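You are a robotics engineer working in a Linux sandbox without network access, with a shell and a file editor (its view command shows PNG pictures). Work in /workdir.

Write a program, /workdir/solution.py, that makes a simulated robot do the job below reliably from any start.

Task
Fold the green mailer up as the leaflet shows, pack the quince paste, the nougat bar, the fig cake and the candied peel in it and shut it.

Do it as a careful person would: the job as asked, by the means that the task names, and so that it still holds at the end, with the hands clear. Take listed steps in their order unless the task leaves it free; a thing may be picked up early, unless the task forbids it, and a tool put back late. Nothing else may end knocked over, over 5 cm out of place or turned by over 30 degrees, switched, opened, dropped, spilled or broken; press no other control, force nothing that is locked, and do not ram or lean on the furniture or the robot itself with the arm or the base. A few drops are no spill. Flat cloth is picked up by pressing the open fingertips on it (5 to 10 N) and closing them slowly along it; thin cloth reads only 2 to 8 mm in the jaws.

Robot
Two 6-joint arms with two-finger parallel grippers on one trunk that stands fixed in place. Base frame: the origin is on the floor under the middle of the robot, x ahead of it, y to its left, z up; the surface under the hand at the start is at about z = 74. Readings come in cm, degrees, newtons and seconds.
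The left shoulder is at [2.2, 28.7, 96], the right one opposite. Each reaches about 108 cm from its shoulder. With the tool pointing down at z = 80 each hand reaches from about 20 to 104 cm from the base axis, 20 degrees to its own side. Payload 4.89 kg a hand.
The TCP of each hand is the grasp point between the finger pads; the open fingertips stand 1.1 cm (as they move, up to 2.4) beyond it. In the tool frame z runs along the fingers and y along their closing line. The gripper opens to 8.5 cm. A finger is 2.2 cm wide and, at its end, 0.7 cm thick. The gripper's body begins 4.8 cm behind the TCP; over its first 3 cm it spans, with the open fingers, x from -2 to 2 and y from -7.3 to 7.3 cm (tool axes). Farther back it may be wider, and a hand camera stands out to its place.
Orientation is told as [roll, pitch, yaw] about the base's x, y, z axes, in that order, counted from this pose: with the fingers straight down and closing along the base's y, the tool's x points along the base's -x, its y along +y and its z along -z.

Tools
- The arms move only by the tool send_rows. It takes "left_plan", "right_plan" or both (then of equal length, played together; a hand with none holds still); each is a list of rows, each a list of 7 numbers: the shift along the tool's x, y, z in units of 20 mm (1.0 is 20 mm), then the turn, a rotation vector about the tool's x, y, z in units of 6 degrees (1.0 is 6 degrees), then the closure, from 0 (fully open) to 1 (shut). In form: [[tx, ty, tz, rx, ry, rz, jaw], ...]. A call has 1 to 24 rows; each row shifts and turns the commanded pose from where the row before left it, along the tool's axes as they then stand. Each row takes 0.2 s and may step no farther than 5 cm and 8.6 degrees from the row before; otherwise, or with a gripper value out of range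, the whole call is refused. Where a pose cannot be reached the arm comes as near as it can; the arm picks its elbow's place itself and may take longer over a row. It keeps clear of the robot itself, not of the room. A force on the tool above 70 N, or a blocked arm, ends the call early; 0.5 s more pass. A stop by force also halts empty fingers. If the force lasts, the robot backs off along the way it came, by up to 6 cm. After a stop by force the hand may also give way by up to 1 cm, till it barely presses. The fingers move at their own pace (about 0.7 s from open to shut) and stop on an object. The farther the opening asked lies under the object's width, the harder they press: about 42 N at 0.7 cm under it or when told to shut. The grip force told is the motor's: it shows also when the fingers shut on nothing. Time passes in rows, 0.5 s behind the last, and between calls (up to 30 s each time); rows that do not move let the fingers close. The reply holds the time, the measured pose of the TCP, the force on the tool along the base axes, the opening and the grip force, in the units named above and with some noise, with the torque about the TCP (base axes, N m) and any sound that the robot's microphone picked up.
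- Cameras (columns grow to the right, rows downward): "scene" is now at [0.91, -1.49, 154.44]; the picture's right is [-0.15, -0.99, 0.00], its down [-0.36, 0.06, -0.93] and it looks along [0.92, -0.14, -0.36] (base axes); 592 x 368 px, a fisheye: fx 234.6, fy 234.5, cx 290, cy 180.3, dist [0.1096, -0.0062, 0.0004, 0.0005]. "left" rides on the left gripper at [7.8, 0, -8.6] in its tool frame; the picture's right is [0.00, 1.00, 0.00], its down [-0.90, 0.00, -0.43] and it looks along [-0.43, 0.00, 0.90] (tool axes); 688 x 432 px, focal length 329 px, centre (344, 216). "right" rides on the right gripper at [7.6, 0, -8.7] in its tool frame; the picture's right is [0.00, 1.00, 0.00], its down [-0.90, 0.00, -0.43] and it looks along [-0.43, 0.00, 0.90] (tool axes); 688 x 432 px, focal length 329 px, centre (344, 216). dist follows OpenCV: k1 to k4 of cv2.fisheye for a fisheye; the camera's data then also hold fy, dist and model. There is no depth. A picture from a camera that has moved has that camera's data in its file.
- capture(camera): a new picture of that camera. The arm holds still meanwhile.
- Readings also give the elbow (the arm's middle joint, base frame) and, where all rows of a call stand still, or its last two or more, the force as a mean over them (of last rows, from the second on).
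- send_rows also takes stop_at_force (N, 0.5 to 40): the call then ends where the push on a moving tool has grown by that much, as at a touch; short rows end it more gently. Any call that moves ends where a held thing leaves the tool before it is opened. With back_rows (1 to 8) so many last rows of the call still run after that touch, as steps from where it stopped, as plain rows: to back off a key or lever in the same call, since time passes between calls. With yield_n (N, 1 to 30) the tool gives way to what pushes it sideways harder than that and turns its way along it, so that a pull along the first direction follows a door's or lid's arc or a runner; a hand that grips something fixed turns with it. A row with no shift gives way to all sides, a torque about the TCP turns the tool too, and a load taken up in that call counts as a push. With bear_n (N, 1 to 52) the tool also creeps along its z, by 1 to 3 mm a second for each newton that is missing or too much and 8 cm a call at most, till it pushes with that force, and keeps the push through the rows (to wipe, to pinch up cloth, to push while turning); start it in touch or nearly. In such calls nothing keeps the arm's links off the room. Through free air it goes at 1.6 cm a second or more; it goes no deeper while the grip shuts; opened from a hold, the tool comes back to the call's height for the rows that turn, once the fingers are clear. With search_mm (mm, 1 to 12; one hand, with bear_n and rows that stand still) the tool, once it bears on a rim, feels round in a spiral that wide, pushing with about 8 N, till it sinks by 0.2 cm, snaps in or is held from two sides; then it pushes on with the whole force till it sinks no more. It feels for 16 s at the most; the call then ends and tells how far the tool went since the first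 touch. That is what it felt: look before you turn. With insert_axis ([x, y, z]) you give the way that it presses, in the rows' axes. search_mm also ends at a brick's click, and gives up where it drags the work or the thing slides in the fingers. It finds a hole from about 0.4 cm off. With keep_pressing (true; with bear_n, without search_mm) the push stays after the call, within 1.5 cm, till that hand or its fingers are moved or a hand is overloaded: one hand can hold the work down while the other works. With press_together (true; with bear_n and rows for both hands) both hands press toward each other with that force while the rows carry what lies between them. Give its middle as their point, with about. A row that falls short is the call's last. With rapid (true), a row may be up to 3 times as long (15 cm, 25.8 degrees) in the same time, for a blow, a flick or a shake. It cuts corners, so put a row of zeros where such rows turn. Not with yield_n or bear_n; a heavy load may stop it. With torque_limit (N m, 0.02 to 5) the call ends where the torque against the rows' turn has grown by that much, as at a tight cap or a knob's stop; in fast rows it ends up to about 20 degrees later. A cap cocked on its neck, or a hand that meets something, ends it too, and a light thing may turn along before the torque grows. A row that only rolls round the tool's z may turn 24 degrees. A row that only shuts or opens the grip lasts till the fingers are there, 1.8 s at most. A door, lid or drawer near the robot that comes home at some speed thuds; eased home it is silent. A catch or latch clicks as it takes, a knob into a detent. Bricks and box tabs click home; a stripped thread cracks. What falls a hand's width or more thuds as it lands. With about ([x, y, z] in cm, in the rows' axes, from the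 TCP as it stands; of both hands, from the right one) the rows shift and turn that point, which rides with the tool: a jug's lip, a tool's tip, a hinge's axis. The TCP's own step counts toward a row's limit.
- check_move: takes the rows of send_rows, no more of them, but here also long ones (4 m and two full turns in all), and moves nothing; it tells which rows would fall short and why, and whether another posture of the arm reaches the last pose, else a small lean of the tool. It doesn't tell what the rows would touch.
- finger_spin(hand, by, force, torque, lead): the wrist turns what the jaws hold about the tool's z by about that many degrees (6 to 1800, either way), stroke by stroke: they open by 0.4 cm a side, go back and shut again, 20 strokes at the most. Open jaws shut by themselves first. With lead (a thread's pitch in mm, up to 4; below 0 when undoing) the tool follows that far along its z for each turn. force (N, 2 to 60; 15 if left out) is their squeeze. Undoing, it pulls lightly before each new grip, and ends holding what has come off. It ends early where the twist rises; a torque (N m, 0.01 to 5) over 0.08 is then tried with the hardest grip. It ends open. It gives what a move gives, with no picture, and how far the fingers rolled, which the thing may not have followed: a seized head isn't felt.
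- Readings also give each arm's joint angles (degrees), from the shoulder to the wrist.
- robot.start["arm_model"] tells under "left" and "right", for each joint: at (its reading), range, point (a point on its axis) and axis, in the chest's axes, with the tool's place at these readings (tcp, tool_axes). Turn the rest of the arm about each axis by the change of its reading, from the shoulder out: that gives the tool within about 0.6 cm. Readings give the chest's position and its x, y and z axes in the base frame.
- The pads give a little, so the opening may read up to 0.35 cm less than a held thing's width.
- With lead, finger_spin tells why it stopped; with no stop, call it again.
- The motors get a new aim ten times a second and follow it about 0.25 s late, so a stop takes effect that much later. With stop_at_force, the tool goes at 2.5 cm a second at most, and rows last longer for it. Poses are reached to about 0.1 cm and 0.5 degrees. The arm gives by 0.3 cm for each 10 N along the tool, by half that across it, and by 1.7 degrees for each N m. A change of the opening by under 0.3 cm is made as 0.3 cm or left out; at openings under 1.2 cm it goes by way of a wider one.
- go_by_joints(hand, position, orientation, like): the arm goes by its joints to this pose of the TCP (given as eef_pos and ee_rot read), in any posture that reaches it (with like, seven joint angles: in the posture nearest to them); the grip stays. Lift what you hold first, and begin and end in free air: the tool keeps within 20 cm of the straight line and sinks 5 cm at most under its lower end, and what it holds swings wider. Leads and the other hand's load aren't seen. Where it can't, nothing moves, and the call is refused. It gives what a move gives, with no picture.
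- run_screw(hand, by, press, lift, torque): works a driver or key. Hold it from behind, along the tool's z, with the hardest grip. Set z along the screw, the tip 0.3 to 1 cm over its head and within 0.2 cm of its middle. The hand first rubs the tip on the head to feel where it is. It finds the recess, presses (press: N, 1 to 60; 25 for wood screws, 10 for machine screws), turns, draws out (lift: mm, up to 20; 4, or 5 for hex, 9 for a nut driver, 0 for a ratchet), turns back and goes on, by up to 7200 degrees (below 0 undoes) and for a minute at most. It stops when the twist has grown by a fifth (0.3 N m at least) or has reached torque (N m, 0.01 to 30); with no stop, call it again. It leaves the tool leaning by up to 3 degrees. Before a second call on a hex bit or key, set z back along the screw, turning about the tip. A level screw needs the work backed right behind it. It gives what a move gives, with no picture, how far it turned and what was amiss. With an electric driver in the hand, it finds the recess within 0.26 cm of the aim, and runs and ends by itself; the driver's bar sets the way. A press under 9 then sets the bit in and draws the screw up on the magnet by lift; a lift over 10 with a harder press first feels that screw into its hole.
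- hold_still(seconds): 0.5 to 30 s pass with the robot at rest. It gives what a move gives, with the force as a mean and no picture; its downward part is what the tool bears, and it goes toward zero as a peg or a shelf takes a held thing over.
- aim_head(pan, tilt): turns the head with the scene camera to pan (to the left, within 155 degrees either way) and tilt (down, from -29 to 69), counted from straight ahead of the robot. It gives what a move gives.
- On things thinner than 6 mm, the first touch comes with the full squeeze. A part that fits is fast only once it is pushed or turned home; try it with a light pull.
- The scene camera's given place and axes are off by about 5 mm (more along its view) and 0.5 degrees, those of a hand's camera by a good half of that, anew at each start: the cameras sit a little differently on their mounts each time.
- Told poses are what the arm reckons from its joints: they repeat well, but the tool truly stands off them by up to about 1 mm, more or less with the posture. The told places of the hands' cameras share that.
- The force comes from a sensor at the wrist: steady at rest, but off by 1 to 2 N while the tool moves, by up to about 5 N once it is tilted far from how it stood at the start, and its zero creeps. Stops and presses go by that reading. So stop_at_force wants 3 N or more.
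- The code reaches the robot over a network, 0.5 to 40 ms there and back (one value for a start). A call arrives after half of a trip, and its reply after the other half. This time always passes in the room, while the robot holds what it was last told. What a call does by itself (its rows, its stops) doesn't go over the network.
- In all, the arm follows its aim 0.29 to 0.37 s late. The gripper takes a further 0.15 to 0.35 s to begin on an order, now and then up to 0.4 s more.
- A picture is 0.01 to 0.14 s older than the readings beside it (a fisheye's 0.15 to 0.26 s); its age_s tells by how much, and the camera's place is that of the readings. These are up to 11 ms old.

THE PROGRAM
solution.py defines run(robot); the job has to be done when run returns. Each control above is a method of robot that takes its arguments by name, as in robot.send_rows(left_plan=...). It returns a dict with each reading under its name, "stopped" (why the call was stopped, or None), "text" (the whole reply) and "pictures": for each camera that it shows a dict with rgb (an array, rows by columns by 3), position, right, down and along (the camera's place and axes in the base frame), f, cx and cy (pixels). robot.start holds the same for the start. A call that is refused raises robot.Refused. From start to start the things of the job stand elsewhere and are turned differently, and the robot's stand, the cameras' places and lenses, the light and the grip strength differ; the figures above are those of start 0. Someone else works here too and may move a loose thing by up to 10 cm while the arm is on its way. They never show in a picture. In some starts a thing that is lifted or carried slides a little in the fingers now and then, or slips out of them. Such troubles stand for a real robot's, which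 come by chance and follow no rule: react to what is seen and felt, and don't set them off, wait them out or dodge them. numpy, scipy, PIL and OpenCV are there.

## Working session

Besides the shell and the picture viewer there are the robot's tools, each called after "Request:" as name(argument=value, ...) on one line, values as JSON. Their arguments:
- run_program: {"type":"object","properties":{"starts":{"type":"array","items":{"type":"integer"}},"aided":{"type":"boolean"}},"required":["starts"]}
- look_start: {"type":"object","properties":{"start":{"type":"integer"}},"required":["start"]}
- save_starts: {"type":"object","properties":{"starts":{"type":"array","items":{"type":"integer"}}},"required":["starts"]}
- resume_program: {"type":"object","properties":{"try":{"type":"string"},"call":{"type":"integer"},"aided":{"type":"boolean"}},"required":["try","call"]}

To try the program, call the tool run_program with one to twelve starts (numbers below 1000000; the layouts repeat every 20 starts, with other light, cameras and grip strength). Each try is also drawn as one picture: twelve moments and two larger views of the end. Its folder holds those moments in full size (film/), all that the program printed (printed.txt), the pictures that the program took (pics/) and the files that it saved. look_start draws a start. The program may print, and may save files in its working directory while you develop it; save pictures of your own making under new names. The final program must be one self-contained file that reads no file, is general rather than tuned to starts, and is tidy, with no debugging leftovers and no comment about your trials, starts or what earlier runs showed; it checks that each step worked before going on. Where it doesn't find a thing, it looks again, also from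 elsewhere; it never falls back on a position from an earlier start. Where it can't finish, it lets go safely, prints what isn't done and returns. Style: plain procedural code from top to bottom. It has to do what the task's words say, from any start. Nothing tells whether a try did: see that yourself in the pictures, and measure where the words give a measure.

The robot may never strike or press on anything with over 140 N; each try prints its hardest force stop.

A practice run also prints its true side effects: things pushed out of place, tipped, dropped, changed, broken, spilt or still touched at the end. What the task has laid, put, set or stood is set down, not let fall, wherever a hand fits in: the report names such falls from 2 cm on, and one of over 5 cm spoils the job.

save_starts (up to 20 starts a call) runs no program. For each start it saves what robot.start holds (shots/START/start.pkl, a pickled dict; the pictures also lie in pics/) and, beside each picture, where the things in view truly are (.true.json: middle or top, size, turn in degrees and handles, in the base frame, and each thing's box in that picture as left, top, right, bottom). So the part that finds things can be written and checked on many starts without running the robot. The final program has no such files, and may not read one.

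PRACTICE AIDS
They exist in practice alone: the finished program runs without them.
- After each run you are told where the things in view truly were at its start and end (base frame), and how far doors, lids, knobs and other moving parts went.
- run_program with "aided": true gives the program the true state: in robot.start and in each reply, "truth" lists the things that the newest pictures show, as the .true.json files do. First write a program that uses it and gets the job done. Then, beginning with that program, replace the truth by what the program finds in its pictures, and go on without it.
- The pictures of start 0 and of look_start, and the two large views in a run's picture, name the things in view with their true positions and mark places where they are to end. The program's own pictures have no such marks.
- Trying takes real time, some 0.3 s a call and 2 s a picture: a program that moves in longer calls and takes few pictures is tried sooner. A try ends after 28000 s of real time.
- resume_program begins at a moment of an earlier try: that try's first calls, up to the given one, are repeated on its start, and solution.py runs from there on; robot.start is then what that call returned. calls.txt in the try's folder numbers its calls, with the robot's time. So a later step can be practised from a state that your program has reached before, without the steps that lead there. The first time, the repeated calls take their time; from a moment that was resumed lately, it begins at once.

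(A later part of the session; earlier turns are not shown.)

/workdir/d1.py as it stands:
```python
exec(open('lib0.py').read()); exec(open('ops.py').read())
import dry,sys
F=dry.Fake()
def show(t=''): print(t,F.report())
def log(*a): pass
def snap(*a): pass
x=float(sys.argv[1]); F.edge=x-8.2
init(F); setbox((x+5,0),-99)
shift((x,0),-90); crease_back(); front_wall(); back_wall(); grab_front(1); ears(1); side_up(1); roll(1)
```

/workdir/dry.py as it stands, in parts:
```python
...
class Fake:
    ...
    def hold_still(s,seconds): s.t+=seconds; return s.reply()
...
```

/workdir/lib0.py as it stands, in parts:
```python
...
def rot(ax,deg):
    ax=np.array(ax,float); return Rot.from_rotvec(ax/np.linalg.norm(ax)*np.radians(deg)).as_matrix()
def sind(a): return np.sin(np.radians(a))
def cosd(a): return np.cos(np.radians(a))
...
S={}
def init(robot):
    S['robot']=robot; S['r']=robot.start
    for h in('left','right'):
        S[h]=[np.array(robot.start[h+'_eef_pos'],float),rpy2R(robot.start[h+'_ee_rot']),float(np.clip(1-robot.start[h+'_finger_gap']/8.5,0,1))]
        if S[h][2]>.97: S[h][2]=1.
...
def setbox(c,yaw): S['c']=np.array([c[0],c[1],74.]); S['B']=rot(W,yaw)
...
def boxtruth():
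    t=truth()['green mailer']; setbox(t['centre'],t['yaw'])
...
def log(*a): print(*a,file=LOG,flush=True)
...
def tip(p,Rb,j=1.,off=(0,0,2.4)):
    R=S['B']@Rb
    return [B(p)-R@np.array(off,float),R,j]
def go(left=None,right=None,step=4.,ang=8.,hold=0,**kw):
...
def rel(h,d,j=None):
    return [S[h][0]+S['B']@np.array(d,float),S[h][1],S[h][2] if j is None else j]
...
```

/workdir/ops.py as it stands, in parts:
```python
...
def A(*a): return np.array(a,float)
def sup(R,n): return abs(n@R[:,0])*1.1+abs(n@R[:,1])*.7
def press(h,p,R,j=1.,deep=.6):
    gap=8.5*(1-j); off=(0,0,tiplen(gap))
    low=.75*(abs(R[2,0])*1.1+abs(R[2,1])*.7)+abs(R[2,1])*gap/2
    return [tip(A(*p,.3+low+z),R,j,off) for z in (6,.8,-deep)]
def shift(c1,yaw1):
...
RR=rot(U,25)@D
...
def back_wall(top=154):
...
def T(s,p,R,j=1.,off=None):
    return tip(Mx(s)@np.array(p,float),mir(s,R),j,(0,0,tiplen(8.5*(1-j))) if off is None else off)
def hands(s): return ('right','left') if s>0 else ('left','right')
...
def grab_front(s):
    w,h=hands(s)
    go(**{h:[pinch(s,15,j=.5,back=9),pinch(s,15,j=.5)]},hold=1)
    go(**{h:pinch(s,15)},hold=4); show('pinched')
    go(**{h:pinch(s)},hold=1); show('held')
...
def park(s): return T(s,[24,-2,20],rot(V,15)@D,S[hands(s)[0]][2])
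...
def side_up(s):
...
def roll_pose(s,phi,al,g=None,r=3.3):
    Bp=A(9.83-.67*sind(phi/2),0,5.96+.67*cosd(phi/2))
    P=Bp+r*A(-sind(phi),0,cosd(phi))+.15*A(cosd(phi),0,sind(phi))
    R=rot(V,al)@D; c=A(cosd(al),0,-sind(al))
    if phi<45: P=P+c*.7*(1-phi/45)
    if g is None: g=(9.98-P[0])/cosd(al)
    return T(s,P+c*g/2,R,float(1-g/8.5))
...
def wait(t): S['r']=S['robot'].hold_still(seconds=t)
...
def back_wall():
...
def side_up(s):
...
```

```bash
cd /workdir; cat log.txt | cut -c1-200; rm log.txt
```

```text
[4] caged |l -15.60 7.02 -0.05 F 0.1 -0.2 0.0 |r 15.65 -7.03 -0.00 F 1.3 -2.0 3.9 |M 66.0 -10.1 74.1 -91 0 |
[7] moved |l -15.63 7.03 -0.06 F -0.1 -0.2 0.1 |r 15.67 -6.96 0.02 F 1.5 2.1 2.4 |M 56.5 -8.0 74.2 -88 0 |
[14] hold |l -3.00 8.73 0.79 F -3.9 -4.8 11.9 |r 5.00 -12.00 -3.02 F 1.3 -0.3 -0.1 |M 56.6 -8.0 74.2 -88 0 |
[21] up |l -2.97 8.90 0.81 F -2.5 -0.4 11.0 |r 5.07 -0.35 13.69 F 1.6 -1.2 -0.6 |M 60.3 -8.0 79.4 -87 68 | BW=68 FW=4
[23] down |l -2.97 8.89 0.81 F -2.8 -0.6 11.3 |r 5.05 -17.00 4.00 F 1.3 0.8 -0.2 |M 57.7 -8.1 77.3 -87 33 | BW=33 FW=1
[28] over |l -4.05 3.26 6.65 F -2.6 -1.2 2.5 g8.53 |r 5.52 -15.00 -3.01 F 1.4 0.2 0.1 |M 57.6 -8.1 77.3 -87 33 |
[30] hold |l -4.04 1.56 0.67 F -5.2 -6.8 23.1 g8.55 |r 5.50 -15.03 -2.98 F 1.7 0.6 0.1 |M 56.6 -8.1 74.1 -87 0 | BW=32
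[35] over |l -3.99 1.86 0.65 F -4.3 1.4 18.6 g8.73 |r 5.54 -2.09 2.61 F 0.9 -2.4 3.9 |M 58.8 -8.7 74.1 -75 0 | BW=30 FW=132 LFE=-1
[41] held |l -3.98 1.86 0.65 F -4.3 1.4 18.6 g8.73 |r 5.54 -2.08 2.59 F 1.0 -1.5 3.6 |
[44] back |l -3.98 1.85 0.65 F -4.6 1.1 19.0 g8.73 |r 5.55 -13.99 9.93 F 1.3 1.2 -0.5 | FW=78
  !! stopped in row 4 (left hand): the held thing left the tool; the commanded pose is now the measured one
[52] hold |l -17.80 0.05 0.70 F -1.2 -2.2 19.7 g8.55 |r 6.31 22.39 5.31 F 8.9 5.6 3.7 |M 58.9 -8.7 74.9 -75 4 | BW=29 LOW=2 LWT=1
[57] over |l -17.80 0.06 0.70 F 0.1 -1.6 19.4 g8.55 |r 1.92 -6.55 12.09 F 0.8 0.3 1.1 |M 58.9 -8.7 74.2 -75 0 | LOW=-0 LWT=-0 lid=7 TF=1
[61] over |l -17.79 0.05 0.70 F -0.2 -0.9 18.8 g8.55 |r 0.90 1.53 3.46 F -0.5 -3.1 26.3 |M 58.9 -8.7 74.1 -75 0 | BW=148 FW=75 LBE=-24 lid=13 RBE=-24
[68] held |l -17.79 0.06 0.70 F -0.5 -1.0 19.2 g8.55 |r 0.96 1.45 2.79 F -0.1 -1.0 11.8 | BW=155 FW=70 LBE=-54 lid=3 RBE=-54
[73] back |l -17.79 0.06 0.69 F -0.2 -1.9 20.3 g8.55 |r 19.89 9.11 23.93 F -0.2 0.1 0.1 |M 58.8 -8.7 74.2 -75 0 | BW=93 LBE=-25 lid=9
[75] away |l -20.75 -0.01 9.91 F -0.5 -0.9 -0.7 g8.53 |r 23.93 -1.86 19.94 F -0.4 0.5 0.1 |
[79] pinched |l -3.42 -6.31 2.69 F 1.2 0.3 -0.9 g0.32 |r 23.92 -1.83 19.95 F -0.0 0.3 -0.2 |M 58.8 -8.6 74.1 -75 0 | BW=91 FW=75
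[81] held |l -3.48 -5.75 2.81 F -0.8 -0.7 0.7 g0.29 |r 23.92 -1.83 19.95 F -0.0 0.2 0.2 |M 58.7 -8.6 74.2 -75 0 | BW=90 FW=88
[86] front ear |l -3.34 -5.72 2.81 F -1.1 -1.1 -0.8 g0.29 |r 6.90 -2.67 2.86 F 0.7 1.3 0.1 | BW=88 RBE=-25 RFE=148
[89] back |l -3.32 -5.70 2.81 F -0.8 -0.5 -0.7 g0.29 |r 16.87 -3.91 3.99 F -0.4 0.2 -0.3 | RFE=79
[93] back ear |l -3.34 -5.66 2.83 F -1.3 0.8 -0.5 g0.32 |r 6.96 4.24 2.91 F 1.3 -0.3 -0.5 |M 58.8 -8.5 74.2 -74 0 | BW=77 lid=8 RBE=158
[97] back |l -3.34 -5.71 2.81 F -0.6 -0.4 -1.0 g0.29 |r 23.96 -1.92 19.95 F 0.0 0.8 -0.3 |M 58.7 -8.6 74.2 -75 0 | LBE=-24
[100] lifted |l -3.52 -6.87 9.55 F 2.0 -0.1 -2.2 g0.29 |r 26.90 1.16 2.88 F -0.5 0.2 0.4 |M 58.6 -8.5 80.2 -75 10 | FW=53
[103] propped |l -3.42 -5.72 2.87 F -1.1 -0.4 0.3 g0.32 |r 19.60 1.09 1.00 F 1.1 -0.4 -0.6 |M 58.7 -8.4 74.2 -74 0 | FW=88 RBE=82 RIW=7 ROW=13 RWT=8
[106] side up |l -3.43 -5.74 2.87 F -1.0 -0.6 0.2 g0.29 |r 10.43 0.08 10.12 F 1.4 0.9 -0.3 |M 58.7 -8.5 74.2 -75 0 | RBE=88 RFE=89 RIW=5 ROW=84 RWT=6
[110] turned |l -3.32 -5.76 2.87 F -0.2 -0.4 0.4 g0.29 |r 21.89 0.10 4.42 F 0.1 0.2 0.3 g5.57 | RBE=82 RFE=83 RIW=1 ROW=39 RWT=1
[113] 20 |l -3.37 -5.76 2.86 F -2.3 -1.0 -0.1 g0.29 |r 10.86 0.10 7.55 F 2.7 0.5 0.0 g5.57 |M 58.6 -8.4 74.2 -75 0 | RBE=90 RFE=90 RIW=8 ROW=90 RWT=10
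[115] 90 |l -3.35 -5.75 2.86 F -2.3 -0.6 -0.1 g0.32 |r 7.90 0.12 4.67 F 1.8 0.5 2.5 g5.57 |M 58.7 -8.4 74.2 -75 0 | BW=79 RBE=98 RIW=13 RWT=69
  !! stopped in row 5 (right hand): the held thing left the tool; the commanded pose is now the measured one
[118] 112 |l -3.32 -5.77 2.83 F -0.1 -1.4 -1.4 g0.29 |r 8.08 0.04 4.01 F -0.3 2.4 3.4 g4.64 |M 58.6 -8.5 74.2 -75 0 | BW=80 RBE=96 RIW=35 ROW=89 RWT=72
[120] 135 |l -3.34 -5.76 2.84 F -0.5 -0.7 -1.0 g0.29 |r 8.39 0.02 3.39 F -0.1 0.5 2.6 g3.48 | RBE=91 RIW=65 RWT=68
[121] 155 |l -3.32 -5.74 2.84 F 1.0 0.3 -1.3 g0.29 |r 8.79 0.05 3.02 F -0.6 0.3 2.8 g2.49 |M 58.7 -8.5 74.2 -75 0 | RBE=89 RIW=86 ROW=88 RWT=66
  !! stopped in row 3 (right hand): the held thing left the tool; the commanded pose is now the measured one
[124] 170 |l -3.30 -5.77 2.83 F 0.5 -0.7 -1.0 g0.32 |r 9.18 0.00 2.83 F -0.8 0.1 2.6 g1.65 | BW=81 RIW=104 ROW=89 RWT=64
[126] shut |l -3.32 -5.76 2.83 F -0.0 -0.4 -0.6 g0.32 |r 9.50 0.03 2.72 F 0.6 0.2 3.4 g0.93 | BW=82 RBE=90 RIW=115 ROW=90 RWT=65
[128] open |l -3.30 -5.77 2.84 F 0.7 -0.3 -0.4 g0.29 |r 9.46 0.02 2.74 F -0.2 0.4 0.7 g3.45 | RIW=97 ROW=88 RWT=60
[129] away |l -3.31 -5.77 2.85 F -0.4 -0.6 -0.1 g0.29 |r 9.57 -0.02 12.71 F 0.6 0.2 -0.3 g3.45 | RBE=82 RFE=85 RIW=61 ROW=50 RWT=38
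```

```bash
cd /workdir; cat >> ops.py <<'E'
def front_wall():
    RL=rot(U,-35)@D
    l=press('left',(0,1.6),RL,0,1.5)
    go(left=[rel('left',[0,0,6]),tip([0,4,12],RL,0),tip([0,3,6],RL,0)],right=tip([2.4,-15,-3],RR),hold=1); show('over')
    go(left=l[1:],step=1,hold=1); show('hold')
    def at(a):
        R=rot(U,np.interp(a,(60,120),(25,35)))@D
        if a<=60: return tip(A(2.4,-5.65-5.72*cosd(a),5.72*sind(a))+R@A(1.1,0,2),R)
        n=A(0,-sind(a),-cosd(a)); d=A(0,-cosd(a),sind(a))
        return tip(A(2.4*(150-a)/90,-5.65,.15)+d*3.8+n*(.15+sup(R,n)),R)
    go(right=[tip([2.4,-12,-3],RR)]+[at(a) for a in (0,15,30,45,60,75,90,105,120,135,145)]); go(right=at(152),step=.4,hold=2); show('over')
    wait(6); show('held')
    go(right=[at(a) for a in (140,120,100,80,60)]+[tip([5.5,-14,10],RR)]); show('back')
def ear_path(s,f,R,v0,angs,w=1.9):
    out=[]
    for a in angs:
        d=A(cosd(a),-f*sind(a),0); n=A(-sind(a),-f*cosd(a),0)
        out.append(T(s,A(9.5,f*v0,w)+d*3.6-n*(.15+sup(R,n)),R))
    return out
def ears(s):
    w,h=hands(s)
    R=rot(V,45)@D
    go(**{w:[T(s,[20,-11,10],R),T(s,[13,-11,3],R)]+ear_path(s,-1,R,5.7,(-35,0,20,40,60,80,100,120,135))},step=3,hold=2); wait(4); show('front ear')
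    go(**{w:ear_path(s,-1,R,5.7,(110,90,70,55))+[T(s,[17,-4,3],R)]},step=3); show('back')
    go(**{w:[T(s,[18.5,0,3],R),T(s,[18.5,11,2.2],R),T(s,[13.3,11,1.9],R)]+ear_path(s,1,R,5.7,(-30,0,20,40,60,80,100,120,132))},step=3,hold=2); wait(5); show('back ear')
    go(**{w:ear_path(s,1,R,5.7,(110,90,70,55))+[T(s,[19,3,4],R),park(s)]},step=3); show('back')
def roll(s):
    w,h=hands(s)
    R=rot(V,45)@D
    go(**{w:T(s,[22,0,4.5],R,1-5.5/8.5)},hold=1); show('turned')
    def at(a):
        return T(s,A(9.83,0,.15)+A(cosd(a),0,sind(a))*9.8+A(sind(a),0,-cosd(a))*.2+A(.707,0,-.707)*3.3,R,1-5.5/8.5)
    go(**{w:[at(a) for a in (45,60,75)]+[roll_pose(s,p,45,5.5) for p in (0,20)]},step=2,hold=1); show('20')
    go(**{w:[roll_pose(s,p,45,5.5) for p in (40,60,75,90)]},step=1.5,hold=1); show('90')
    for p,al in ((112,34),(135,22),(155,12),(170,5)):
        go(**{w:roll_pose(s,p,al)},step=1,ang=5,hold=2); show(f'{p}')
    q=roll_pose(s,180,0); q[2]=1.
    go(**{w:q},hold=4); show('shut')
    for k in range(2): go(**{w:rel(w,[0,0,-.3])},hold=2); show('down')
    go(**{w:rel(w,[0,0,0],.6)},hold=3); show('open')
    go(**{w:rel(w,[0,0,10])},hold=1); show('away')
E
python d1.py 65.5 | sed -n 6,10p; python d1.py 45 | sed -n 6,10p
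```

```text
over ERR=-1.7(l) gap=9.0(elbow-w3) lim=0.0(l2) sing=52.7(l) tab=5.6(lcam)
hold gap=12.1(elbow-w3) lim=25.4(l2) sing=76.0(r) tab=3.5(lblock)
over gap=3.1(cam-block) lim=36.4(l2) sing=72.1(r) tab=3.5(lblock)
held 
back gap=3.8(cam-block) lim=36.4(l2) sing=72.1(r) tab=3.5(lblock)
over gap=17.1(finger-block) lim=24.0(r2) sing=52.1(l) tab=5.6(lcam)
hold gap=13.5(cam-block) lim=26.8(r2) sing=70.2(r) tab=3.5(lblock)
over gap=3.1(cam-block) lim=28.5(r2) sing=64.9(r) tab=3.5(lblock)
held 
back gap=3.8(cam-block) lim=24.7(r2) sing=64.9(r) tab=3.5(lblock)
```

Request:
run_program(starts=[2], aided=true)

```text
start 2: the program crashed; ended at 32 s after 14 calls; force stops 1, the hardest at 70 N; side effects: gift box is still touched; picture: runs/026_start2/film.png
truly, at the start (base frame, cm): green mailer middle [66.0, -10.1, 74.1], turned -91.0 degrees; quince paste middle [71.8, 21.7, 74.9], turned 14.0 degrees; green mailer inside top [66.4, -10.1, 74.3], turned -91.0 degrees; nougat bar middle [87.4, 9.5, 74.8], turned -157.0 degrees; fig cake middle [55.8, -45.0, 74.9], turned -163.0 degrees; candied peel middle [66.6, -39.1, 74.8], turned -16.0 degrees; green mailer left inner wall middle [66.3, 9.1, 74.1], turned to 0.0 degrees (shut 90.0, open 0.0); green mailer left wall top middle [66.3, 5.9, 74.1], turned to 0.0 degrees (shut 90.0, open 0.0); green mailer left outer wall middle [66.2, 2.7, 74.1], turned to -0.0 degrees (shut 90.0, open 0.0); green mailer left front ear middle [57.8, 2.0, 74.1], turned to -0.0 degrees (shut 90.0, open 0.0); green mailer left back ear middle [74.6, 1.8, 74.1], turned to 0.0 degrees (shut 90.0, open 0.0); green mailer front wall middle [57.5, -9.9, 74.1], turned to 0.0 degrees (shut 90.0, open 0.0); green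 mailer left lid wing middle [83.2, 0.5, 74.1], turned to 0.0 degrees (shut 90.0, open 0.0); green mailer back wall middle [74.6, -10.2, 74.1], turned to -0.0 degrees (shut 90.0, open 0.0); green mailer right inner wall middle [65.8, -29.2, 74.1], turned to 0.0 degrees (shut 90.0, open 0.0); green mailer right wall top middle [65.8, -26.0, 74.1], turned to 0.0 degrees (shut 90.0, open 0.0)
truly, at the end (base frame, cm): green mailer middle [56.9, -8.1, 74.1], turned -87.0 degrees; quince paste middle [71.8, 21.7, 74.9], turned 14.0 degrees; green mailer inside top [57.3, -8.1, 74.3], turned -87.0 degrees; nougat bar middle [87.4, 9.5, 74.8], turned -157.0 degrees; candied peel middle [66.6, -39.1, 74.8], turned -16.0 degrees; green mailer front wall middle [48.4, -8.6, 74.2], turned to 1.3 degrees (shut 90.0, open 0.0); green mailer back wall middle [65.1, -7.7, 75.7], turned to 31.3 degrees (shut 90.0, open 0.0); green mailer right front ear middle [49.2, -20.5, 74.2], turned to 0.1 degrees (shut 90.0, open 0.0); green mailer lid middle [72.2, -7.3, 80.0], turned to -0.1 degrees (shut 90.0, open 0.0); green mailer right back ear middle [65.6, -19.6, 75.6], turned to 0.1 degrees (shut 90.0, open 0.0); green mailer left back ear middle [64.3, 4.3, 75.6], turned to 0.3 degrees (shut 90.0, open 0.0); green mailer right outer wall middle [57.6, -20.8, 74.2], turned to 0.8 degrees (shut 90.0, open 0.0); green mailer left outer wall middle [56.2, 4.6, 74.2], turned to 0.7 degrees (shut 90.0, open 0.0); green mailer left front ear middle [47.9, 3.4, 74.2], turned to 0.0 degrees (shut 90.0, open 0.0); green mailer right wall top middle [57.8, -24.1, 74.2], turned to -0.0 degrees (shut 90.0, open 0.0); green mailer left wall top middle [56.1, 7.9, 74.2], turned to -0.2 degrees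 (shut 90.0, open 0.0)
truly, parts that move: green mailer left inner wall turns from 90 (shut) to 0 (open) degrees: 0 at the start, 0 to 0 on the way, 0 at the end; green mailer left wall top turns from 90 (shut) to 0 (open) degrees: 0 at the start, -0.2 to 0 on the way, -0.2 at the end; green mailer left outer wall turns from 90 (shut) to 0 (open) degrees: -0 at the start, -0 to 0.7 on the way, 0.7 at the end; green mailer left front ear turns from 90 (shut) to 0 (open) degrees: -0 at the start, -0 to -0 on the way, 0 at the end; green mailer left back ear turns from 90 (shut) to 0 (open) degrees: 0 at the start, 0 to 0.3 on the way, 0.3 at the end; green mailer front wall turns from 90 (shut) to 0 (open) degrees: 0 at the start, 0 to 4.6 on the way, 1.3 at the end; green mailer left lid wing turns from 90 (shut) to 0 (open) degrees: 0 at the start, 0 to 0.1 on the way, 0.1 at the end; green mailer back wall turns from 90 (shut) to 0 (open) degrees: -0 at the start, -0 to 68.3 on the way, 31.3 at the end
Traceback (most recent call last):
  File "solution.py", line 5, in run
    shift((47.7+8.2,-8),-90); loc(); crease_back(); loc(); front_wall(); loc(); back_wall(); loc()
                                                           ~~~~~~~~~~^^
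  File "<string>", line 206, in front_wall
  File "<string>", line 87, in go
RuntimeError: stopped
```

```bash
cd /workdir; cat log.txt | cut -c1-200 | tail -n +6; rm log.txt
```

```text
[28] over |l -0.01 3.82 7.10 F -2.8 -1.8 3.0 g8.53 |r 2.46 -14.98 -3.00 F 1.7 0.1 0.4 |M 57.6 -8.0 77.3 -87 33 |
[30] hold |l 0.03 1.65 0.73 F -8.5 -10.3 38.2 g8.55 |r 2.45 -15.03 -2.95 F 1.2 0.1 0.3 |M 56.6 -8.1 74.1 -87 0 | BW=32
  !! stopped in row 4 (left hand): the force on the tool passed its limit at 70 N (the readings are from after the stop); the commanded pose is now the measured one
```

```bash
cd /workdir; tail -4 runs/026_start2/calls.txt; cat > solution.py <<'E'
exec(open('/workdir/lib0.py').read()); exec(open('/workdir/ops.py').read())
def run(robot):
    init(robot); setbox((56.6,-8.1),-87)
    log(robot.start['text'])
    for k in range(4):
        r=robot.hold_still(seconds=.5); S['r']=r; show('still'); log(r['left_torque'],r['left_ee_rot'],r['left_finger_force'],r['left_joint angles'])
    def at(a):
        R=rot(U,np.interp(a,(60,120),(25,35)))@D
        if a<=60: return tip(A(2.4,-5.65-5.72*cosd(a),5.72*sind(a))+R@A(1.1,0,2),R)
    for p in [tip([2.4,-12,-3],RR)]+[at(a) for a in (0,5,15,30,45,60)]:
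        r=go(right=p,yield_n=None) if 0 else go(right=p); show('step'); log(r['left_torque'],r['left_ee_rot'],r['left_finger_force'])
E
```

```text
11 23.2 s capture
12 27.8 s send_rows
13 30.4 s send_rows
14 31.6 s send_rows
```

Request:
resume_program(try="026_start2", call=13, aided=true)

```text
start 2: the program ran to its end; ended at 41 s after 11 calls; force stops 0; side effects: gift box is still touched; gift box front is still touched; picture: runs/027_start2/film.png
truly, at the start (base frame, cm): green mailer middle [66.0, -10.1, 74.1], turned -91.0 degrees; quince paste middle [71.8, 21.7, 74.9], turned 14.0 degrees; green mailer inside top [66.4, -10.1, 74.3], turned -91.0 degrees; nougat bar middle [87.4, 9.5, 74.8], turned -157.0 degrees; fig cake middle [55.8, -45.0, 74.9], turned -163.0 degrees; candied peel middle [66.6, -39.1, 74.8], turned -16.0 degrees; green mailer left inner wall middle [66.3, 9.1, 74.1], turned to 0.0 degrees (shut 90.0, open 0.0); green mailer left wall top middle [66.3, 5.9, 74.1], turned to 0.0 degrees (shut 90.0, open 0.0); green mailer left outer wall middle [66.2, 2.7, 74.1], turned to -0.0 degrees (shut 90.0, open 0.0); green mailer left front ear middle [57.8, 2.0, 74.1], turned to -0.0 degrees (shut 90.0, open 0.0); green mailer left back ear middle [74.6, 1.8, 74.1], turned to 0.0 degrees (shut 90.0, open 0.0); green mailer front wall middle [57.5, -9.9, 74.1], turned to 0.0 degrees (shut 90.0, open 0.0); green mailer left lid wing middle [83.2, 0.5, 74.1], turned to 0.0 degrees (shut 90.0, open 0.0); green mailer back wall middle [74.6, -10.2, 74.1], turned to -0.0 degrees (shut 90.0, open 0.0); green mailer right inner wall middle [65.8, -29.2, 74.1], turned to 0.0 degrees (shut 90.0, open 0.0); green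 mailer right wall top middle [65.8, -26.0, 74.1], turned to 0.0 degrees (shut 90.0, open 0.0)
truly, at the end (base frame, cm): green mailer middle [56.7, -8.1, 74.1], turned -87.0 degrees; quince paste middle [71.8, 21.7, 74.9], turned 14.0 degrees; green mailer inside top [57.1, -8.1, 74.3], turned -87.0 degrees; nougat bar middle [87.4, 9.5, 74.8], turned -157.0 degrees; candied peel middle [66.6, -39.1, 74.8], turned -16.0 degrees; green mailer front wall middle [49.5, -8.5, 76.6], turned to 58.8 degrees (shut 90.0, open 0.0); green mailer back wall middle [64.8, -7.7, 75.7], turned to 32.0 degrees (shut 90.0, open 0.0); green mailer right front ear middle [50.2, -20.5, 76.5], turned to 0.0 degrees (shut 90.0, open 0.0); green mailer lid middle [71.9, -7.4, 80.2], turned to 0.3 degrees (shut 90.0, open 0.0); green mailer left back ear middle [64.0, 4.2, 75.6], turned to 0.3 degrees (shut 90.0, open 0.0); green mailer right back ear middle [65.3, -19.7, 75.6], turned to 0.1 degrees (shut 90.0, open 0.0); green mailer left outer wall middle [56.0, 4.6, 74.2], turned to 0.2 degrees (shut 90.0, open 0.0); green mailer right outer wall middle [57.3, -20.9, 74.2], turned to 0.1 degrees (shut 90.0, open 0.0); green mailer left front ear middle [49.0, 3.5, 76.5], turned to 0.0 degrees (shut 90.0, open 0.0); green mailer left wall top middle [55.9, 7.8, 74.2], turned to 0.0 degrees (shut 90.0, open 0.0); green mailer right wall top middle [57.5, -24.1, 74.2], turned to 0.0 degrees (shut 90.0, open 0.0)
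truly, parts that move: green mailer left inner wall turns from 90 (shut) to 0 (open) degrees: 0 at the start, 0 to 0 on the way, 0 at the end; green mailer left wall top turns from 90 (shut) to 0 (open) degrees: 0 at the start, 0 to 0 on the way, 0 at the end; green mailer left outer wall turns from 90 (shut) to 0 (open) degrees: -0 at the start, -0 to 0.2 on the way, 0.2 at the end; green mailer left front ear turns from 90 (shut) to 0 (open) degrees: -0 at the start, -0 to -0 on the way, 0 at the end; green mailer left back ear turns from 90 (shut) to 0 (open) degrees: 0 at the start, 0 to 0.3 on the way, 0.3 at the end; green mailer front wall turns from 90 (shut) to 0 (open) degrees: 0 at the start, 0 to 58.8 on the way, 58.8 at the end; green mailer left lid wing turns from 90 (shut) to 0 (open) degrees: 0 at the start, 0 to 0.1 on the way, 0.1 at the end; green mailer back wall turns from 90 (shut) to 0 (open) degrees: -0 at the start, -0 to 68.3 on the way, 32 at the end
```

```bash
cd /workdir; cat log.txt | cut -c1-200 ; rm log.txt
```

```text
clock: 30.4
left_eef_pos: [59.87, -7.9, 75.6]
left_ee_rot: [0.0, 34.6, 3.0]
left_contact_force: [-10.7, 8.0, 38.2]
left_torque: [-0.25, -0.36, 0.18]
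left_finger_gap: 8.55
left_finger_force: 0.9
left_joint angles: [26.8, 62.7, 0.0, 49.6, 81.3, 73.6, 25.2]
left_elbow: [39.4, 24.3, 115.5]
right_eef_pos: [41.68, -11.28, 73.2]
right_ee_rot: [0.0, -24.8, 2.7]
right_contact_force: [0.2, -1.2, 0.3]
right_torque: [0.12, 0.07, 0.07]
right_finger_gap: 0.0
right_finger_force: 19.7
right_joint angles: [30.0, 35.9, 0.0, 139.5, 197.7, 101.1, 25.1]
right_elbow: [27.2, -28.92, 130.39]
left joints allow a turn about the tool's z of: [200.0, -150.0]
chest position: [-0.09, 0.03, 96.02]
chest axes: [[1.0, 0.0, 0.0009], [0.0, 1.0, -0.0002], [-0.0009, 0.0002, 1.0]]
head pan, tilt: [-3.6, 51.0]
[32] still |l -0.03 2.67 0.71 F -8.3 -10.3 38.1 g8.55 |r 2.40 -14.06 -2.99 F 1.2 0.1 0.4 |M 56.6 -8.1 74.1 -87 0 | BW=32 FW=1
[-0.24, -0.39, 0.19] [0.0, 34.6, 3.0] 0.9 [26.8, 62.7, 0.0, 49.6, 81.3, 73.6, 25.2]
[32] still |l -0.02 2.67 0.71 F -8.3 -10.1 38.0 g8.55 |r 2.40 -14.06 -2.99 F 1.1 0.1 0.3 |
[-0.26, -0.38, 0.18] [0.0, 34.6, 3.0] 1.1 [26.8, 62.7, 0.0, 49.6, 81.3, 73.6, 25.2]
[34] still |l -0.02 2.68 0.71 F -8.0 -9.9 38.1 g8.55 |r 2.40 -14.06 -2.99 F 0.9 0.4 0.3 |
[-0.25, -0.39, 0.18] [0.0, 34.6, 3.0] 1.0 [26.8, 62.7, 0.0, 49.6, 81.3, 73.6, 25.2]
[35] still |l -0.02 2.68 0.71 F -7.8 -9.9 37.9 g8.55 |r 2.40 -14.06 -2.99 F 1.3 0.0 0.1 |
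[-0.23, -0.4, 0.17] [0.0, 34.6, 3.0] 0.5 [26.8, 62.7, 0.0, 49.5, 81.3, 73.6, 25.3]
[36] step |l -0.01 2.69 0.71 F -7.6 -9.8 37.9 g8.55 |r 2.29 -11.91 -2.99 F 1.0 0.0 -0.3 |
[-0.22, -0.42, 0.16] [0.0, 34.6, 3.0] 0.3
[36] step |l -0.01 2.69 0.71 F -7.9 -9.5 38.0 g8.55 |r 2.39 -11.52 -2.29 F 1.1 -0.2 -1.0 |
[-0.25, -0.41, 0.2] [0.0, 34.6, 3.0] 0.6
[37] step |l -0.01 2.70 0.71 F -7.5 -9.3 38.1 g8.55 |r 2.39 -11.52 -1.82 F 1.3 -1.7 -2.0 | FW=5
[-0.25, -0.38, 0.17] [0.0, 34.6, 3.0] 0.4
[38] step |l 0.01 2.71 0.72 F -7.3 -8.5 37.8 g8.55 |r 2.37 -11.42 -0.90 F 1.4 -3.2 -4.2 |M 56.6 -8.1 74.2 -87 0 | FW=13
[-0.24, -0.4, 0.22] [0.0, 34.6, 3.1] 0.4
[39] step |l 0.03 2.74 0.73 F -6.6 -7.8 37.4 g8.55 |r 2.40 -10.86 0.49 F 2.8 -4.6 -3.0 |M 56.7 -8.1 74.2 -87 0 | FW=28
[-0.21, -0.41, 0.26] [0.0, 34.5, 3.2] 0.9
[40] step |l 0.03 2.75 0.73 F -6.8 -7.5 37.3 g8.55 |r 2.36 -10.02 1.71 F 3.5 -4.7 -2.4 |M 56.7 -8.1 74.1 -87 0 | FW=43
[-0.22, -0.4, 0.27] [0.0, 34.5, 3.2] 0.7
[41] step |l 0.03 2.76 0.73 F -6.6 -7.1 37.4 g8.55 |r 2.31 -8.76 2.68 F 2.2 -4.4 -1.0 | FW=59
[-0.22, -0.4, 0.25] [0.0, 34.5, 3.2] 1.1
```

```bash
cd /workdir; cat > solution.py <<'E'
exec(open('/workdir/lib0.py').read()); exec(open('/workdir/ops.py').read())
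def run(robot):
    log(robot.start['text'])
E
```

```text
(no output)
```

Request:
resume_program(try="026_start2", call=14, aided=true)

```text
start 2: the program ran to its end; ended at 32 s after 0 calls; force stops 1, the hardest at 70 N; side effects: gift box is still touched; picture: runs/028_start2/film.png
truly, at the start (base frame, cm): green mailer middle [66.0, -10.1, 74.1], turned -91.0 degrees; quince paste middle [71.8, 21.7, 74.9], turned 14.0 degrees; green mailer inside top [66.4, -10.1, 74.3], turned -91.0 degrees; nougat bar middle [87.4, 9.5, 74.8], turned -157.0 degrees; fig cake middle [55.8, -45.0, 74.9], turned -163.0 degrees; candied peel middle [66.6, -39.1, 74.8], turned -16.0 degrees; green mailer left inner wall middle [66.3, 9.1, 74.1], turned to 0.0 degrees (shut 90.0, open 0.0); green mailer left wall top middle [66.3, 5.9, 74.1], turned to 0.0 degrees (shut 90.0, open 0.0); green mailer left outer wall middle [66.2, 2.7, 74.1], turned to -0.0 degrees (shut 90.0, open 0.0); green mailer left front ear middle [57.8, 2.0, 74.1], turned to -0.0 degrees (shut 90.0, open 0.0); green mailer left back ear middle [74.6, 1.8, 74.1], turned to 0.0 degrees (shut 90.0, open 0.0); green mailer front wall middle [57.5, -9.9, 74.1], turned to 0.0 degrees (shut 90.0, open 0.0); green mailer left lid wing middle [83.2, 0.5, 74.1], turned to 0.0 degrees (shut 90.0, open 0.0); green mailer back wall middle [74.6, -10.2, 74.1], turned to -0.0 degrees (shut 90.0, open 0.0); green mailer right inner wall middle [65.8, -29.2, 74.1], turned to 0.0 degrees (shut 90.0, open 0.0); green mailer right wall top middle [65.8, -26.0, 74.1], turned to 0.0 degrees (shut 90.0, open 0.0)
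truly, at the end (base frame, cm): green mailer middle [56.9, -8.1, 74.1], turned -87.0 degrees; green mailer inside top [57.3, -8.1, 74.3], turned -87.0 degrees; nougat bar middle [87.4, 9.5, 74.8], turned -157.0 degrees; candied peel middle [66.6, -39.1, 74.8], turned -16.0 degrees; green mailer front wall middle [48.4, -8.6, 74.2], turned to 1.3 degrees (shut 90.0, open 0.0); green mailer back wall middle [65.1, -7.7, 75.7], turned to 31.3 degrees (shut 90.0, open 0.0); green mailer right front ear middle [49.2, -20.5, 74.2], turned to 0.1 degrees (shut 90.0, open 0.0); green mailer lid middle [72.2, -7.3, 80.0], turned to -0.1 degrees (shut 90.0, open 0.0); green mailer right back ear middle [65.6, -19.6, 75.6], turned to 0.1 degrees (shut 90.0, open 0.0); green mailer left back ear middle [64.3, 4.3, 75.6], turned to 0.3 degrees (shut 90.0, open 0.0); green mailer right outer wall middle [57.6, -20.8, 74.2], turned to 0.8 degrees (shut 90.0, open 0.0); green mailer left outer wall middle [56.2, 4.6, 74.2], turned to 0.7 degrees (shut 90.0, open 0.0); green mailer left front ear middle [47.9, 3.4, 74.2], turned to 0.0 degrees (shut 90.0, open 0.0); green mailer right wall top middle [57.8, -24.1, 74.2], turned to -0.0 degrees (shut 90.0, open 0.0); green mailer left wall top middle [56.1, 7.9, 74.2], turned to -0.2 degrees (shut 90.0, open 0.0); green mailer right lid wing middle [72.9, -18.1, 80.1], turned to 0.1 degrees (shut 90.0, open 0.0)
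truly, parts that move: green mailer left inner wall turns from 90 (shut) to 0 (open) degrees: 0 at the start, 0 to 0 on the way, 0 at the end; green mailer left wall top turns from 90 (shut) to 0 (open) degrees: 0 at the start, -0.2 to 0 on the way, -0.2 at the end; green mailer left outer wall turns from 90 (shut) to 0 (open) degrees: -0 at the start, -0 to 0.7 on the way, 0.7 at the end; green mailer left front ear turns from 90 (shut) to 0 (open) degrees: -0 at the start, -0 to -0 on the way, 0 at the end; green mailer left back ear turns from 90 (shut) to 0 (open) degrees: 0 at the start, 0 to 0.3 on the way, 0.3 at the end; green mailer front wall turns from 90 (shut) to 0 (open) degrees: 0 at the start, 0 to 1.3 on the way, 1.3 at the end; green mailer left lid wing turns from 90 (shut) to 0 (open) degrees: 0 at the start, 0 to 0.1 on the way, 0.1 at the end; green mailer back wall turns from 90 (shut) to 0 (open) degrees: -0 at the start, -0 to 32 on the way, 31.3 at the end
```

```bash
cd /workdir; cat log.txt | cut -c1-300 ; rm log.txt; python - <<'E'
from PIL import Image
im=Image.open('runs/026_start2/film.png').crop((0,600,1280,1000)); im.save('pics/a.png')
E
```

```text
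clock: 31.6
left_eef_pos: [60.11, -7.96, 75.66]
left_ee_rot: [0.2, 34.6, 3.3]
left_contact_force: [0.9, 3.0, 8.1]
left_torque: [-0.26, -0.43, 0.15]
left_finger_gap: 8.55
left_finger_force: 0.9
left_joint angles: [26.8, 62.8, 0.0, 49.1, 81.1, 73.7, 25.5]
left_elbow: [39.4, 24.3, 115.4]
right_eef_pos: [44.76, -11.14, 73.35]
right_ee_rot: [-0.2, -24.5, 2.8]
right_contact_force: [0.3, -0.8, -0.6]
right_torque: [0.08, 0.02, 0.06]
right_finger_gap: 0.0
right_finger_force: 19.8
right_joint angles: [28.0, 35.9, 0.0, 136.0, 194.3, 100.3, 23.2]
right_elbow: [27.7, -29.72, 130.39]
right joints allow a turn about the tool's z of: [150.0, -190.0]
chest position: [0.04, 0.02, 96.01]
chest axes: [[1.0, -0.0001, -0.0003], [0.0001, 1.0, -0.0001], [0.0003, 0.0001, 1.0]]
head pan, tilt: [-3.6, 51.0]
stops so far: 1, the hardest at 70 N
stopped in row 4 (left hand): the force on the tool passed its limit at 70 N (the readings are from after the stop); the commanded pose is now the measured one
```

```bash
cd /workdir; cat >> ops.py <<'E'
RF=rot(U,30)@D
def under(u,r,a,g,c,R=RF):
    return tip(A(u,-11.37+r-r*cosd(a),r*sind(a))+R@A(1.1+g,0,c),R)
def crease_back():
    RL=rot(U,-20)@rot(V,-35)@rot(W,-90)@D
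    l=press('left',(-3,8.7),RL)
    go(left=l[:2],right=[under(3,17.02,0,1.2,-8),under(3,17.02,0,1.2,-2)],hold=1)
    go(left=l[2],right=[under(3,17.02,0,1.2,3.2),under(3,17.02,0,.55,3.6)],step=1,hold=1); show('hold')
    go(right=rel('right',[0,0,4]),step=.8)
    go(right=[under(3,17.02,a,0,2) for a in range(20,71,10)],step=2,hold=2); wait(4); show('up')
    go(right=[under(3,17.02,a,0,2) for a in range(60,19,-10)]+[under(3,17.02,10,1.5,0)],step=3); show('down')
def front_wall():
    RL=rot(U,-33)@D
    l=press('left',(-1,1.6),RL,0,1.1)
    go(left=[rel('left',[0,0,6]),tip([-1,3.6,9],RL,0),tip([-1,3,6],RL,0)],right=[under(2.4,5.72,0,1.5,-2),under(2.4,5.72,0,1.2,3.2)],hold=1); show('over')
    go(left=l[1:],step=1,hold=1); show('hold')
    go(right=under(2.4,5.72,0,.55,3.6),step=.5)
    go(right=rel('right',[0,0,3.6]),step=.6); show('lifted')
    def at(a):
        R=rot(U,np.interp(a,(60,120),(30,35)))@D
        if a<=60: return under(2.4,5.72,a,0,1.8)
        n=A(0,-sind(a),-cosd(a)); d=A(0,-cosd(a),sind(a))
        return tip(A(2.4*(150-a)/90,-5.65,.15)+d*3.8+n*(.15+sup(R,n)),R)
    go(right=[at(a) for a in (30,45,60,75,90,105,120,135)],step=1); go(right=[at(145),at(152)],step=.3,hold=2); show('over')
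    wait(6); show('held')
    go(right=[at(a) for a in (140,120,100,80,60)]+[tip([5.5,-14,10],RR)]); show('back')
E
python d1.py 65.5 | sed -n 3,11p; python d1.py 45 | sed -n 3,11p;  cat > solution.py <<'E'
exec(open('/workdir/lib0.py').read()); exec(open('/workdir/ops.py').read())
def loc(): snap(); boxtruth()
def run(robot):
    init(robot); boxtruth()
    shift((47.7+8.2,-8),-90); loc(); crease_back(); loc(); front_wall(); loc(); back_wall(); loc()
    grab_front(1); loc(); ears(1); loc(); side_up(1); loc(); roll(1); loc(); snap('left','right')
E
```

```text
hold gap=18.7(finger-block) lim=38.7(r2) sing=52.7(l) tab=2.6(lcam)
up gap=10.8(finger-finger) lim=45.6(r2) sing=52.7(l) tab=2.6(lcam)
down gap=11.9(finger-finger) lim=42.8(r2) sing=52.7(l) tab=2.6(lcam)
over gap=14.8(finger-block) lim=24.4(l2) sing=52.7(l) tab=5.6(lcam)
hold gap=11.4(cam-block) lim=32.3(l2) sing=73.7(r) tab=4.2(lblock)
lifted gap=9.7(cam-block) lim=41.5(l2) sing=73.8(r) tab=4.2(lblock)
over gap=2.5(cam-block) lim=41.5(l2) sing=72.1(r) tab=4.2(lblock)
held 
back gap=3.3(cam-block) lim=41.5(l2) sing=72.1(r) tab=4.2(lblock)
hold gap=18.7(finger-block) lim=22.1(r2) sing=52.1(l) tab=2.6(lcam)
up gap=10.8(finger-finger) lim=27.1(r2) sing=52.1(l) tab=2.6(lcam)
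down gap=11.9(finger-finger) lim=25.6(r2) sing=52.1(l) tab=2.6(lcam)
over gap=14.8(finger-block) lim=25.8(r2) sing=52.1(l) tab=5.6(lcam)
hold gap=11.4(cam-block) lim=28.4(r2) sing=66.8(r) tab=4.2(lblock)
lifted gap=9.7(cam-block) lim=28.0(r2) sing=66.9(r) tab=4.2(lblock)
over gap=2.5(cam-block) lim=28.1(r2) sing=64.9(r) tab=4.2(lblock)
held 
back gap=3.3(cam-block) lim=24.7(r2) sing=64.9(r) tab=4.2(lblock)
```

Request:
run_program(starts=[2], aided=true)

```text
start 2: the program ran to its end; ended at 149 s after 64 calls; force stops 0; side effects: gift box front is still touched; picture: runs/029_start2/film.png
truly, at the start (base frame, cm): green mailer middle [66.0, -10.1, 74.1], turned -91.0 degrees; quince paste middle [71.8, 21.7, 74.9], turned 14.0 degrees; green mailer inside top [66.4, -10.1, 74.3], turned -91.0 degrees; nougat bar middle [87.4, 9.5, 74.8], turned -157.0 degrees; fig cake middle [55.8, -45.0, 74.9], turned -163.0 degrees; candied peel middle [66.6, -39.1, 74.8], turned -16.0 degrees; green mailer left inner wall middle [66.3, 9.1, 74.1], turned to 0.0 degrees (shut 90.0, open 0.0); green mailer left wall top middle [66.3, 5.9, 74.1], turned to 0.0 degrees (shut 90.0, open 0.0); green mailer left outer wall middle [66.2, 2.7, 74.1], turned to -0.0 degrees (shut 90.0, open 0.0); green mailer left front ear middle [57.8, 2.0, 74.1], turned to -0.0 degrees (shut 90.0, open 0.0); green mailer left back ear middle [74.6, 1.8, 74.1], turned to 0.0 degrees (shut 90.0, open 0.0); green mailer front wall middle [57.5, -9.9, 74.1], turned to 0.0 degrees (shut 90.0, open 0.0); green mailer left lid wing middle [83.2, 0.5, 74.1], turned to 0.0 degrees (shut 90.0, open 0.0); green mailer back wall middle [74.6, -10.2, 74.1], turned to -0.0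 degrees (shut 90.0, open 0.0); green mailer right inner wall middle [65.8, -29.2, 74.1], turned to 0.0 degrees (shut 90.0, open 0.0); green mailer right wall top middle [65.8, -26.0, 74.1], turned to 0.0 degrees (shut 90.0, open 0.0)
truly, at the end (base frame, cm): green mailer middle [56.3, -8.1, 74.2], turned -89.0 degrees; quince paste middle [71.8, 21.7, 74.9], turned 14.0 degrees; green mailer inside top [56.7, -8.1, 74.4], turned -89.0 degrees; nougat bar middle [87.4, 9.5, 74.8], turned -157.0 degrees; fig cake middle [55.8, -45.0, 74.9], turned -163.0 degrees; candied peel middle [66.6, -39.1, 74.8], turned -16.0 degrees; green mailer front wall middle [50.5, -8.2, 77.1], turned to 87.8 degrees (shut 90.0, open 0.0); green mailer right lid wing middle [63.1, -18.9, 85.5], turned to 0.0 degrees (shut 90.0, open 0.0); green mailer left front ear middle [49.5, 3.6, 77.1], turned to -18.6 degrees (shut 90.0, open 0.0); green mailer right inner wall middle [56.5, -19.1, 80.5], turned to 66.1 degrees (shut 90.0, open 0.0); green mailer right wall top middle [56.6, -21.6, 78.9], turned to 38.1 degrees (shut 90.0, open 0.0); green mailer left outer wall middle [56.1, 4.7, 74.4], turned to 0.0 degrees (shut 90.0, open 0.0); green mailer lid middle [62.9, -8.0, 85.5], turned to 5.8 degrees (shut 90.0, open 0.0); green mailer right front ear middle [53.2, -17.9, 77.0], turned to 84.8 degrees (shut 90.0, open 0.0); green mailer right outer wall middle [56.5, -19.8, 76.4], turned to 50.5 degrees (shut 90.0, open 0.0); green mailer tuck flap middle [63.2, -8.1, 93.5], turned to 0.8 degrees (shut 90.0, open 0.0)
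truly, parts that move: green mailer left inner wall turns from 90 (shut) to 0 (open) degrees: 0 at the start, -0.1 to 0.7 on the way, 0.4 at the end; green mailer left wall top turns from 90 (shut) to 0 (open) degrees: 0 at the start, -0.6 to 0.1 on the way, -0.5 at the end; green mailer left outer wall turns from 90 (shut) to 0 (open) degrees: -0 at the start, -0 to 4.4 on the way, 0 at the end; green mailer left front ear turns from 90 (shut) to 0 (open) degrees: -0 at the start, -40.8 to -0 on the way, -18.6 at the end; green mailer left back ear turns from 90 (shut) to 0 (open) degrees: 0 at the start, -51.9 to 2.1 on the way, -24.4 at the end; green mailer front wall turns from 90 (shut) to 0 (open) degrees: 0 at the start, 0 to 150 on the way, 87.8 at the end; green mailer left lid wing turns from 90 (shut) to 0 (open) degrees: 0 at the start, 0 to 0.1 on the way, 0 at the end; green mailer back wall turns from 90 (shut) to 0 (open) degrees: -0 at the start, -0 to 154.3 on the way, 82.2 at the end
```

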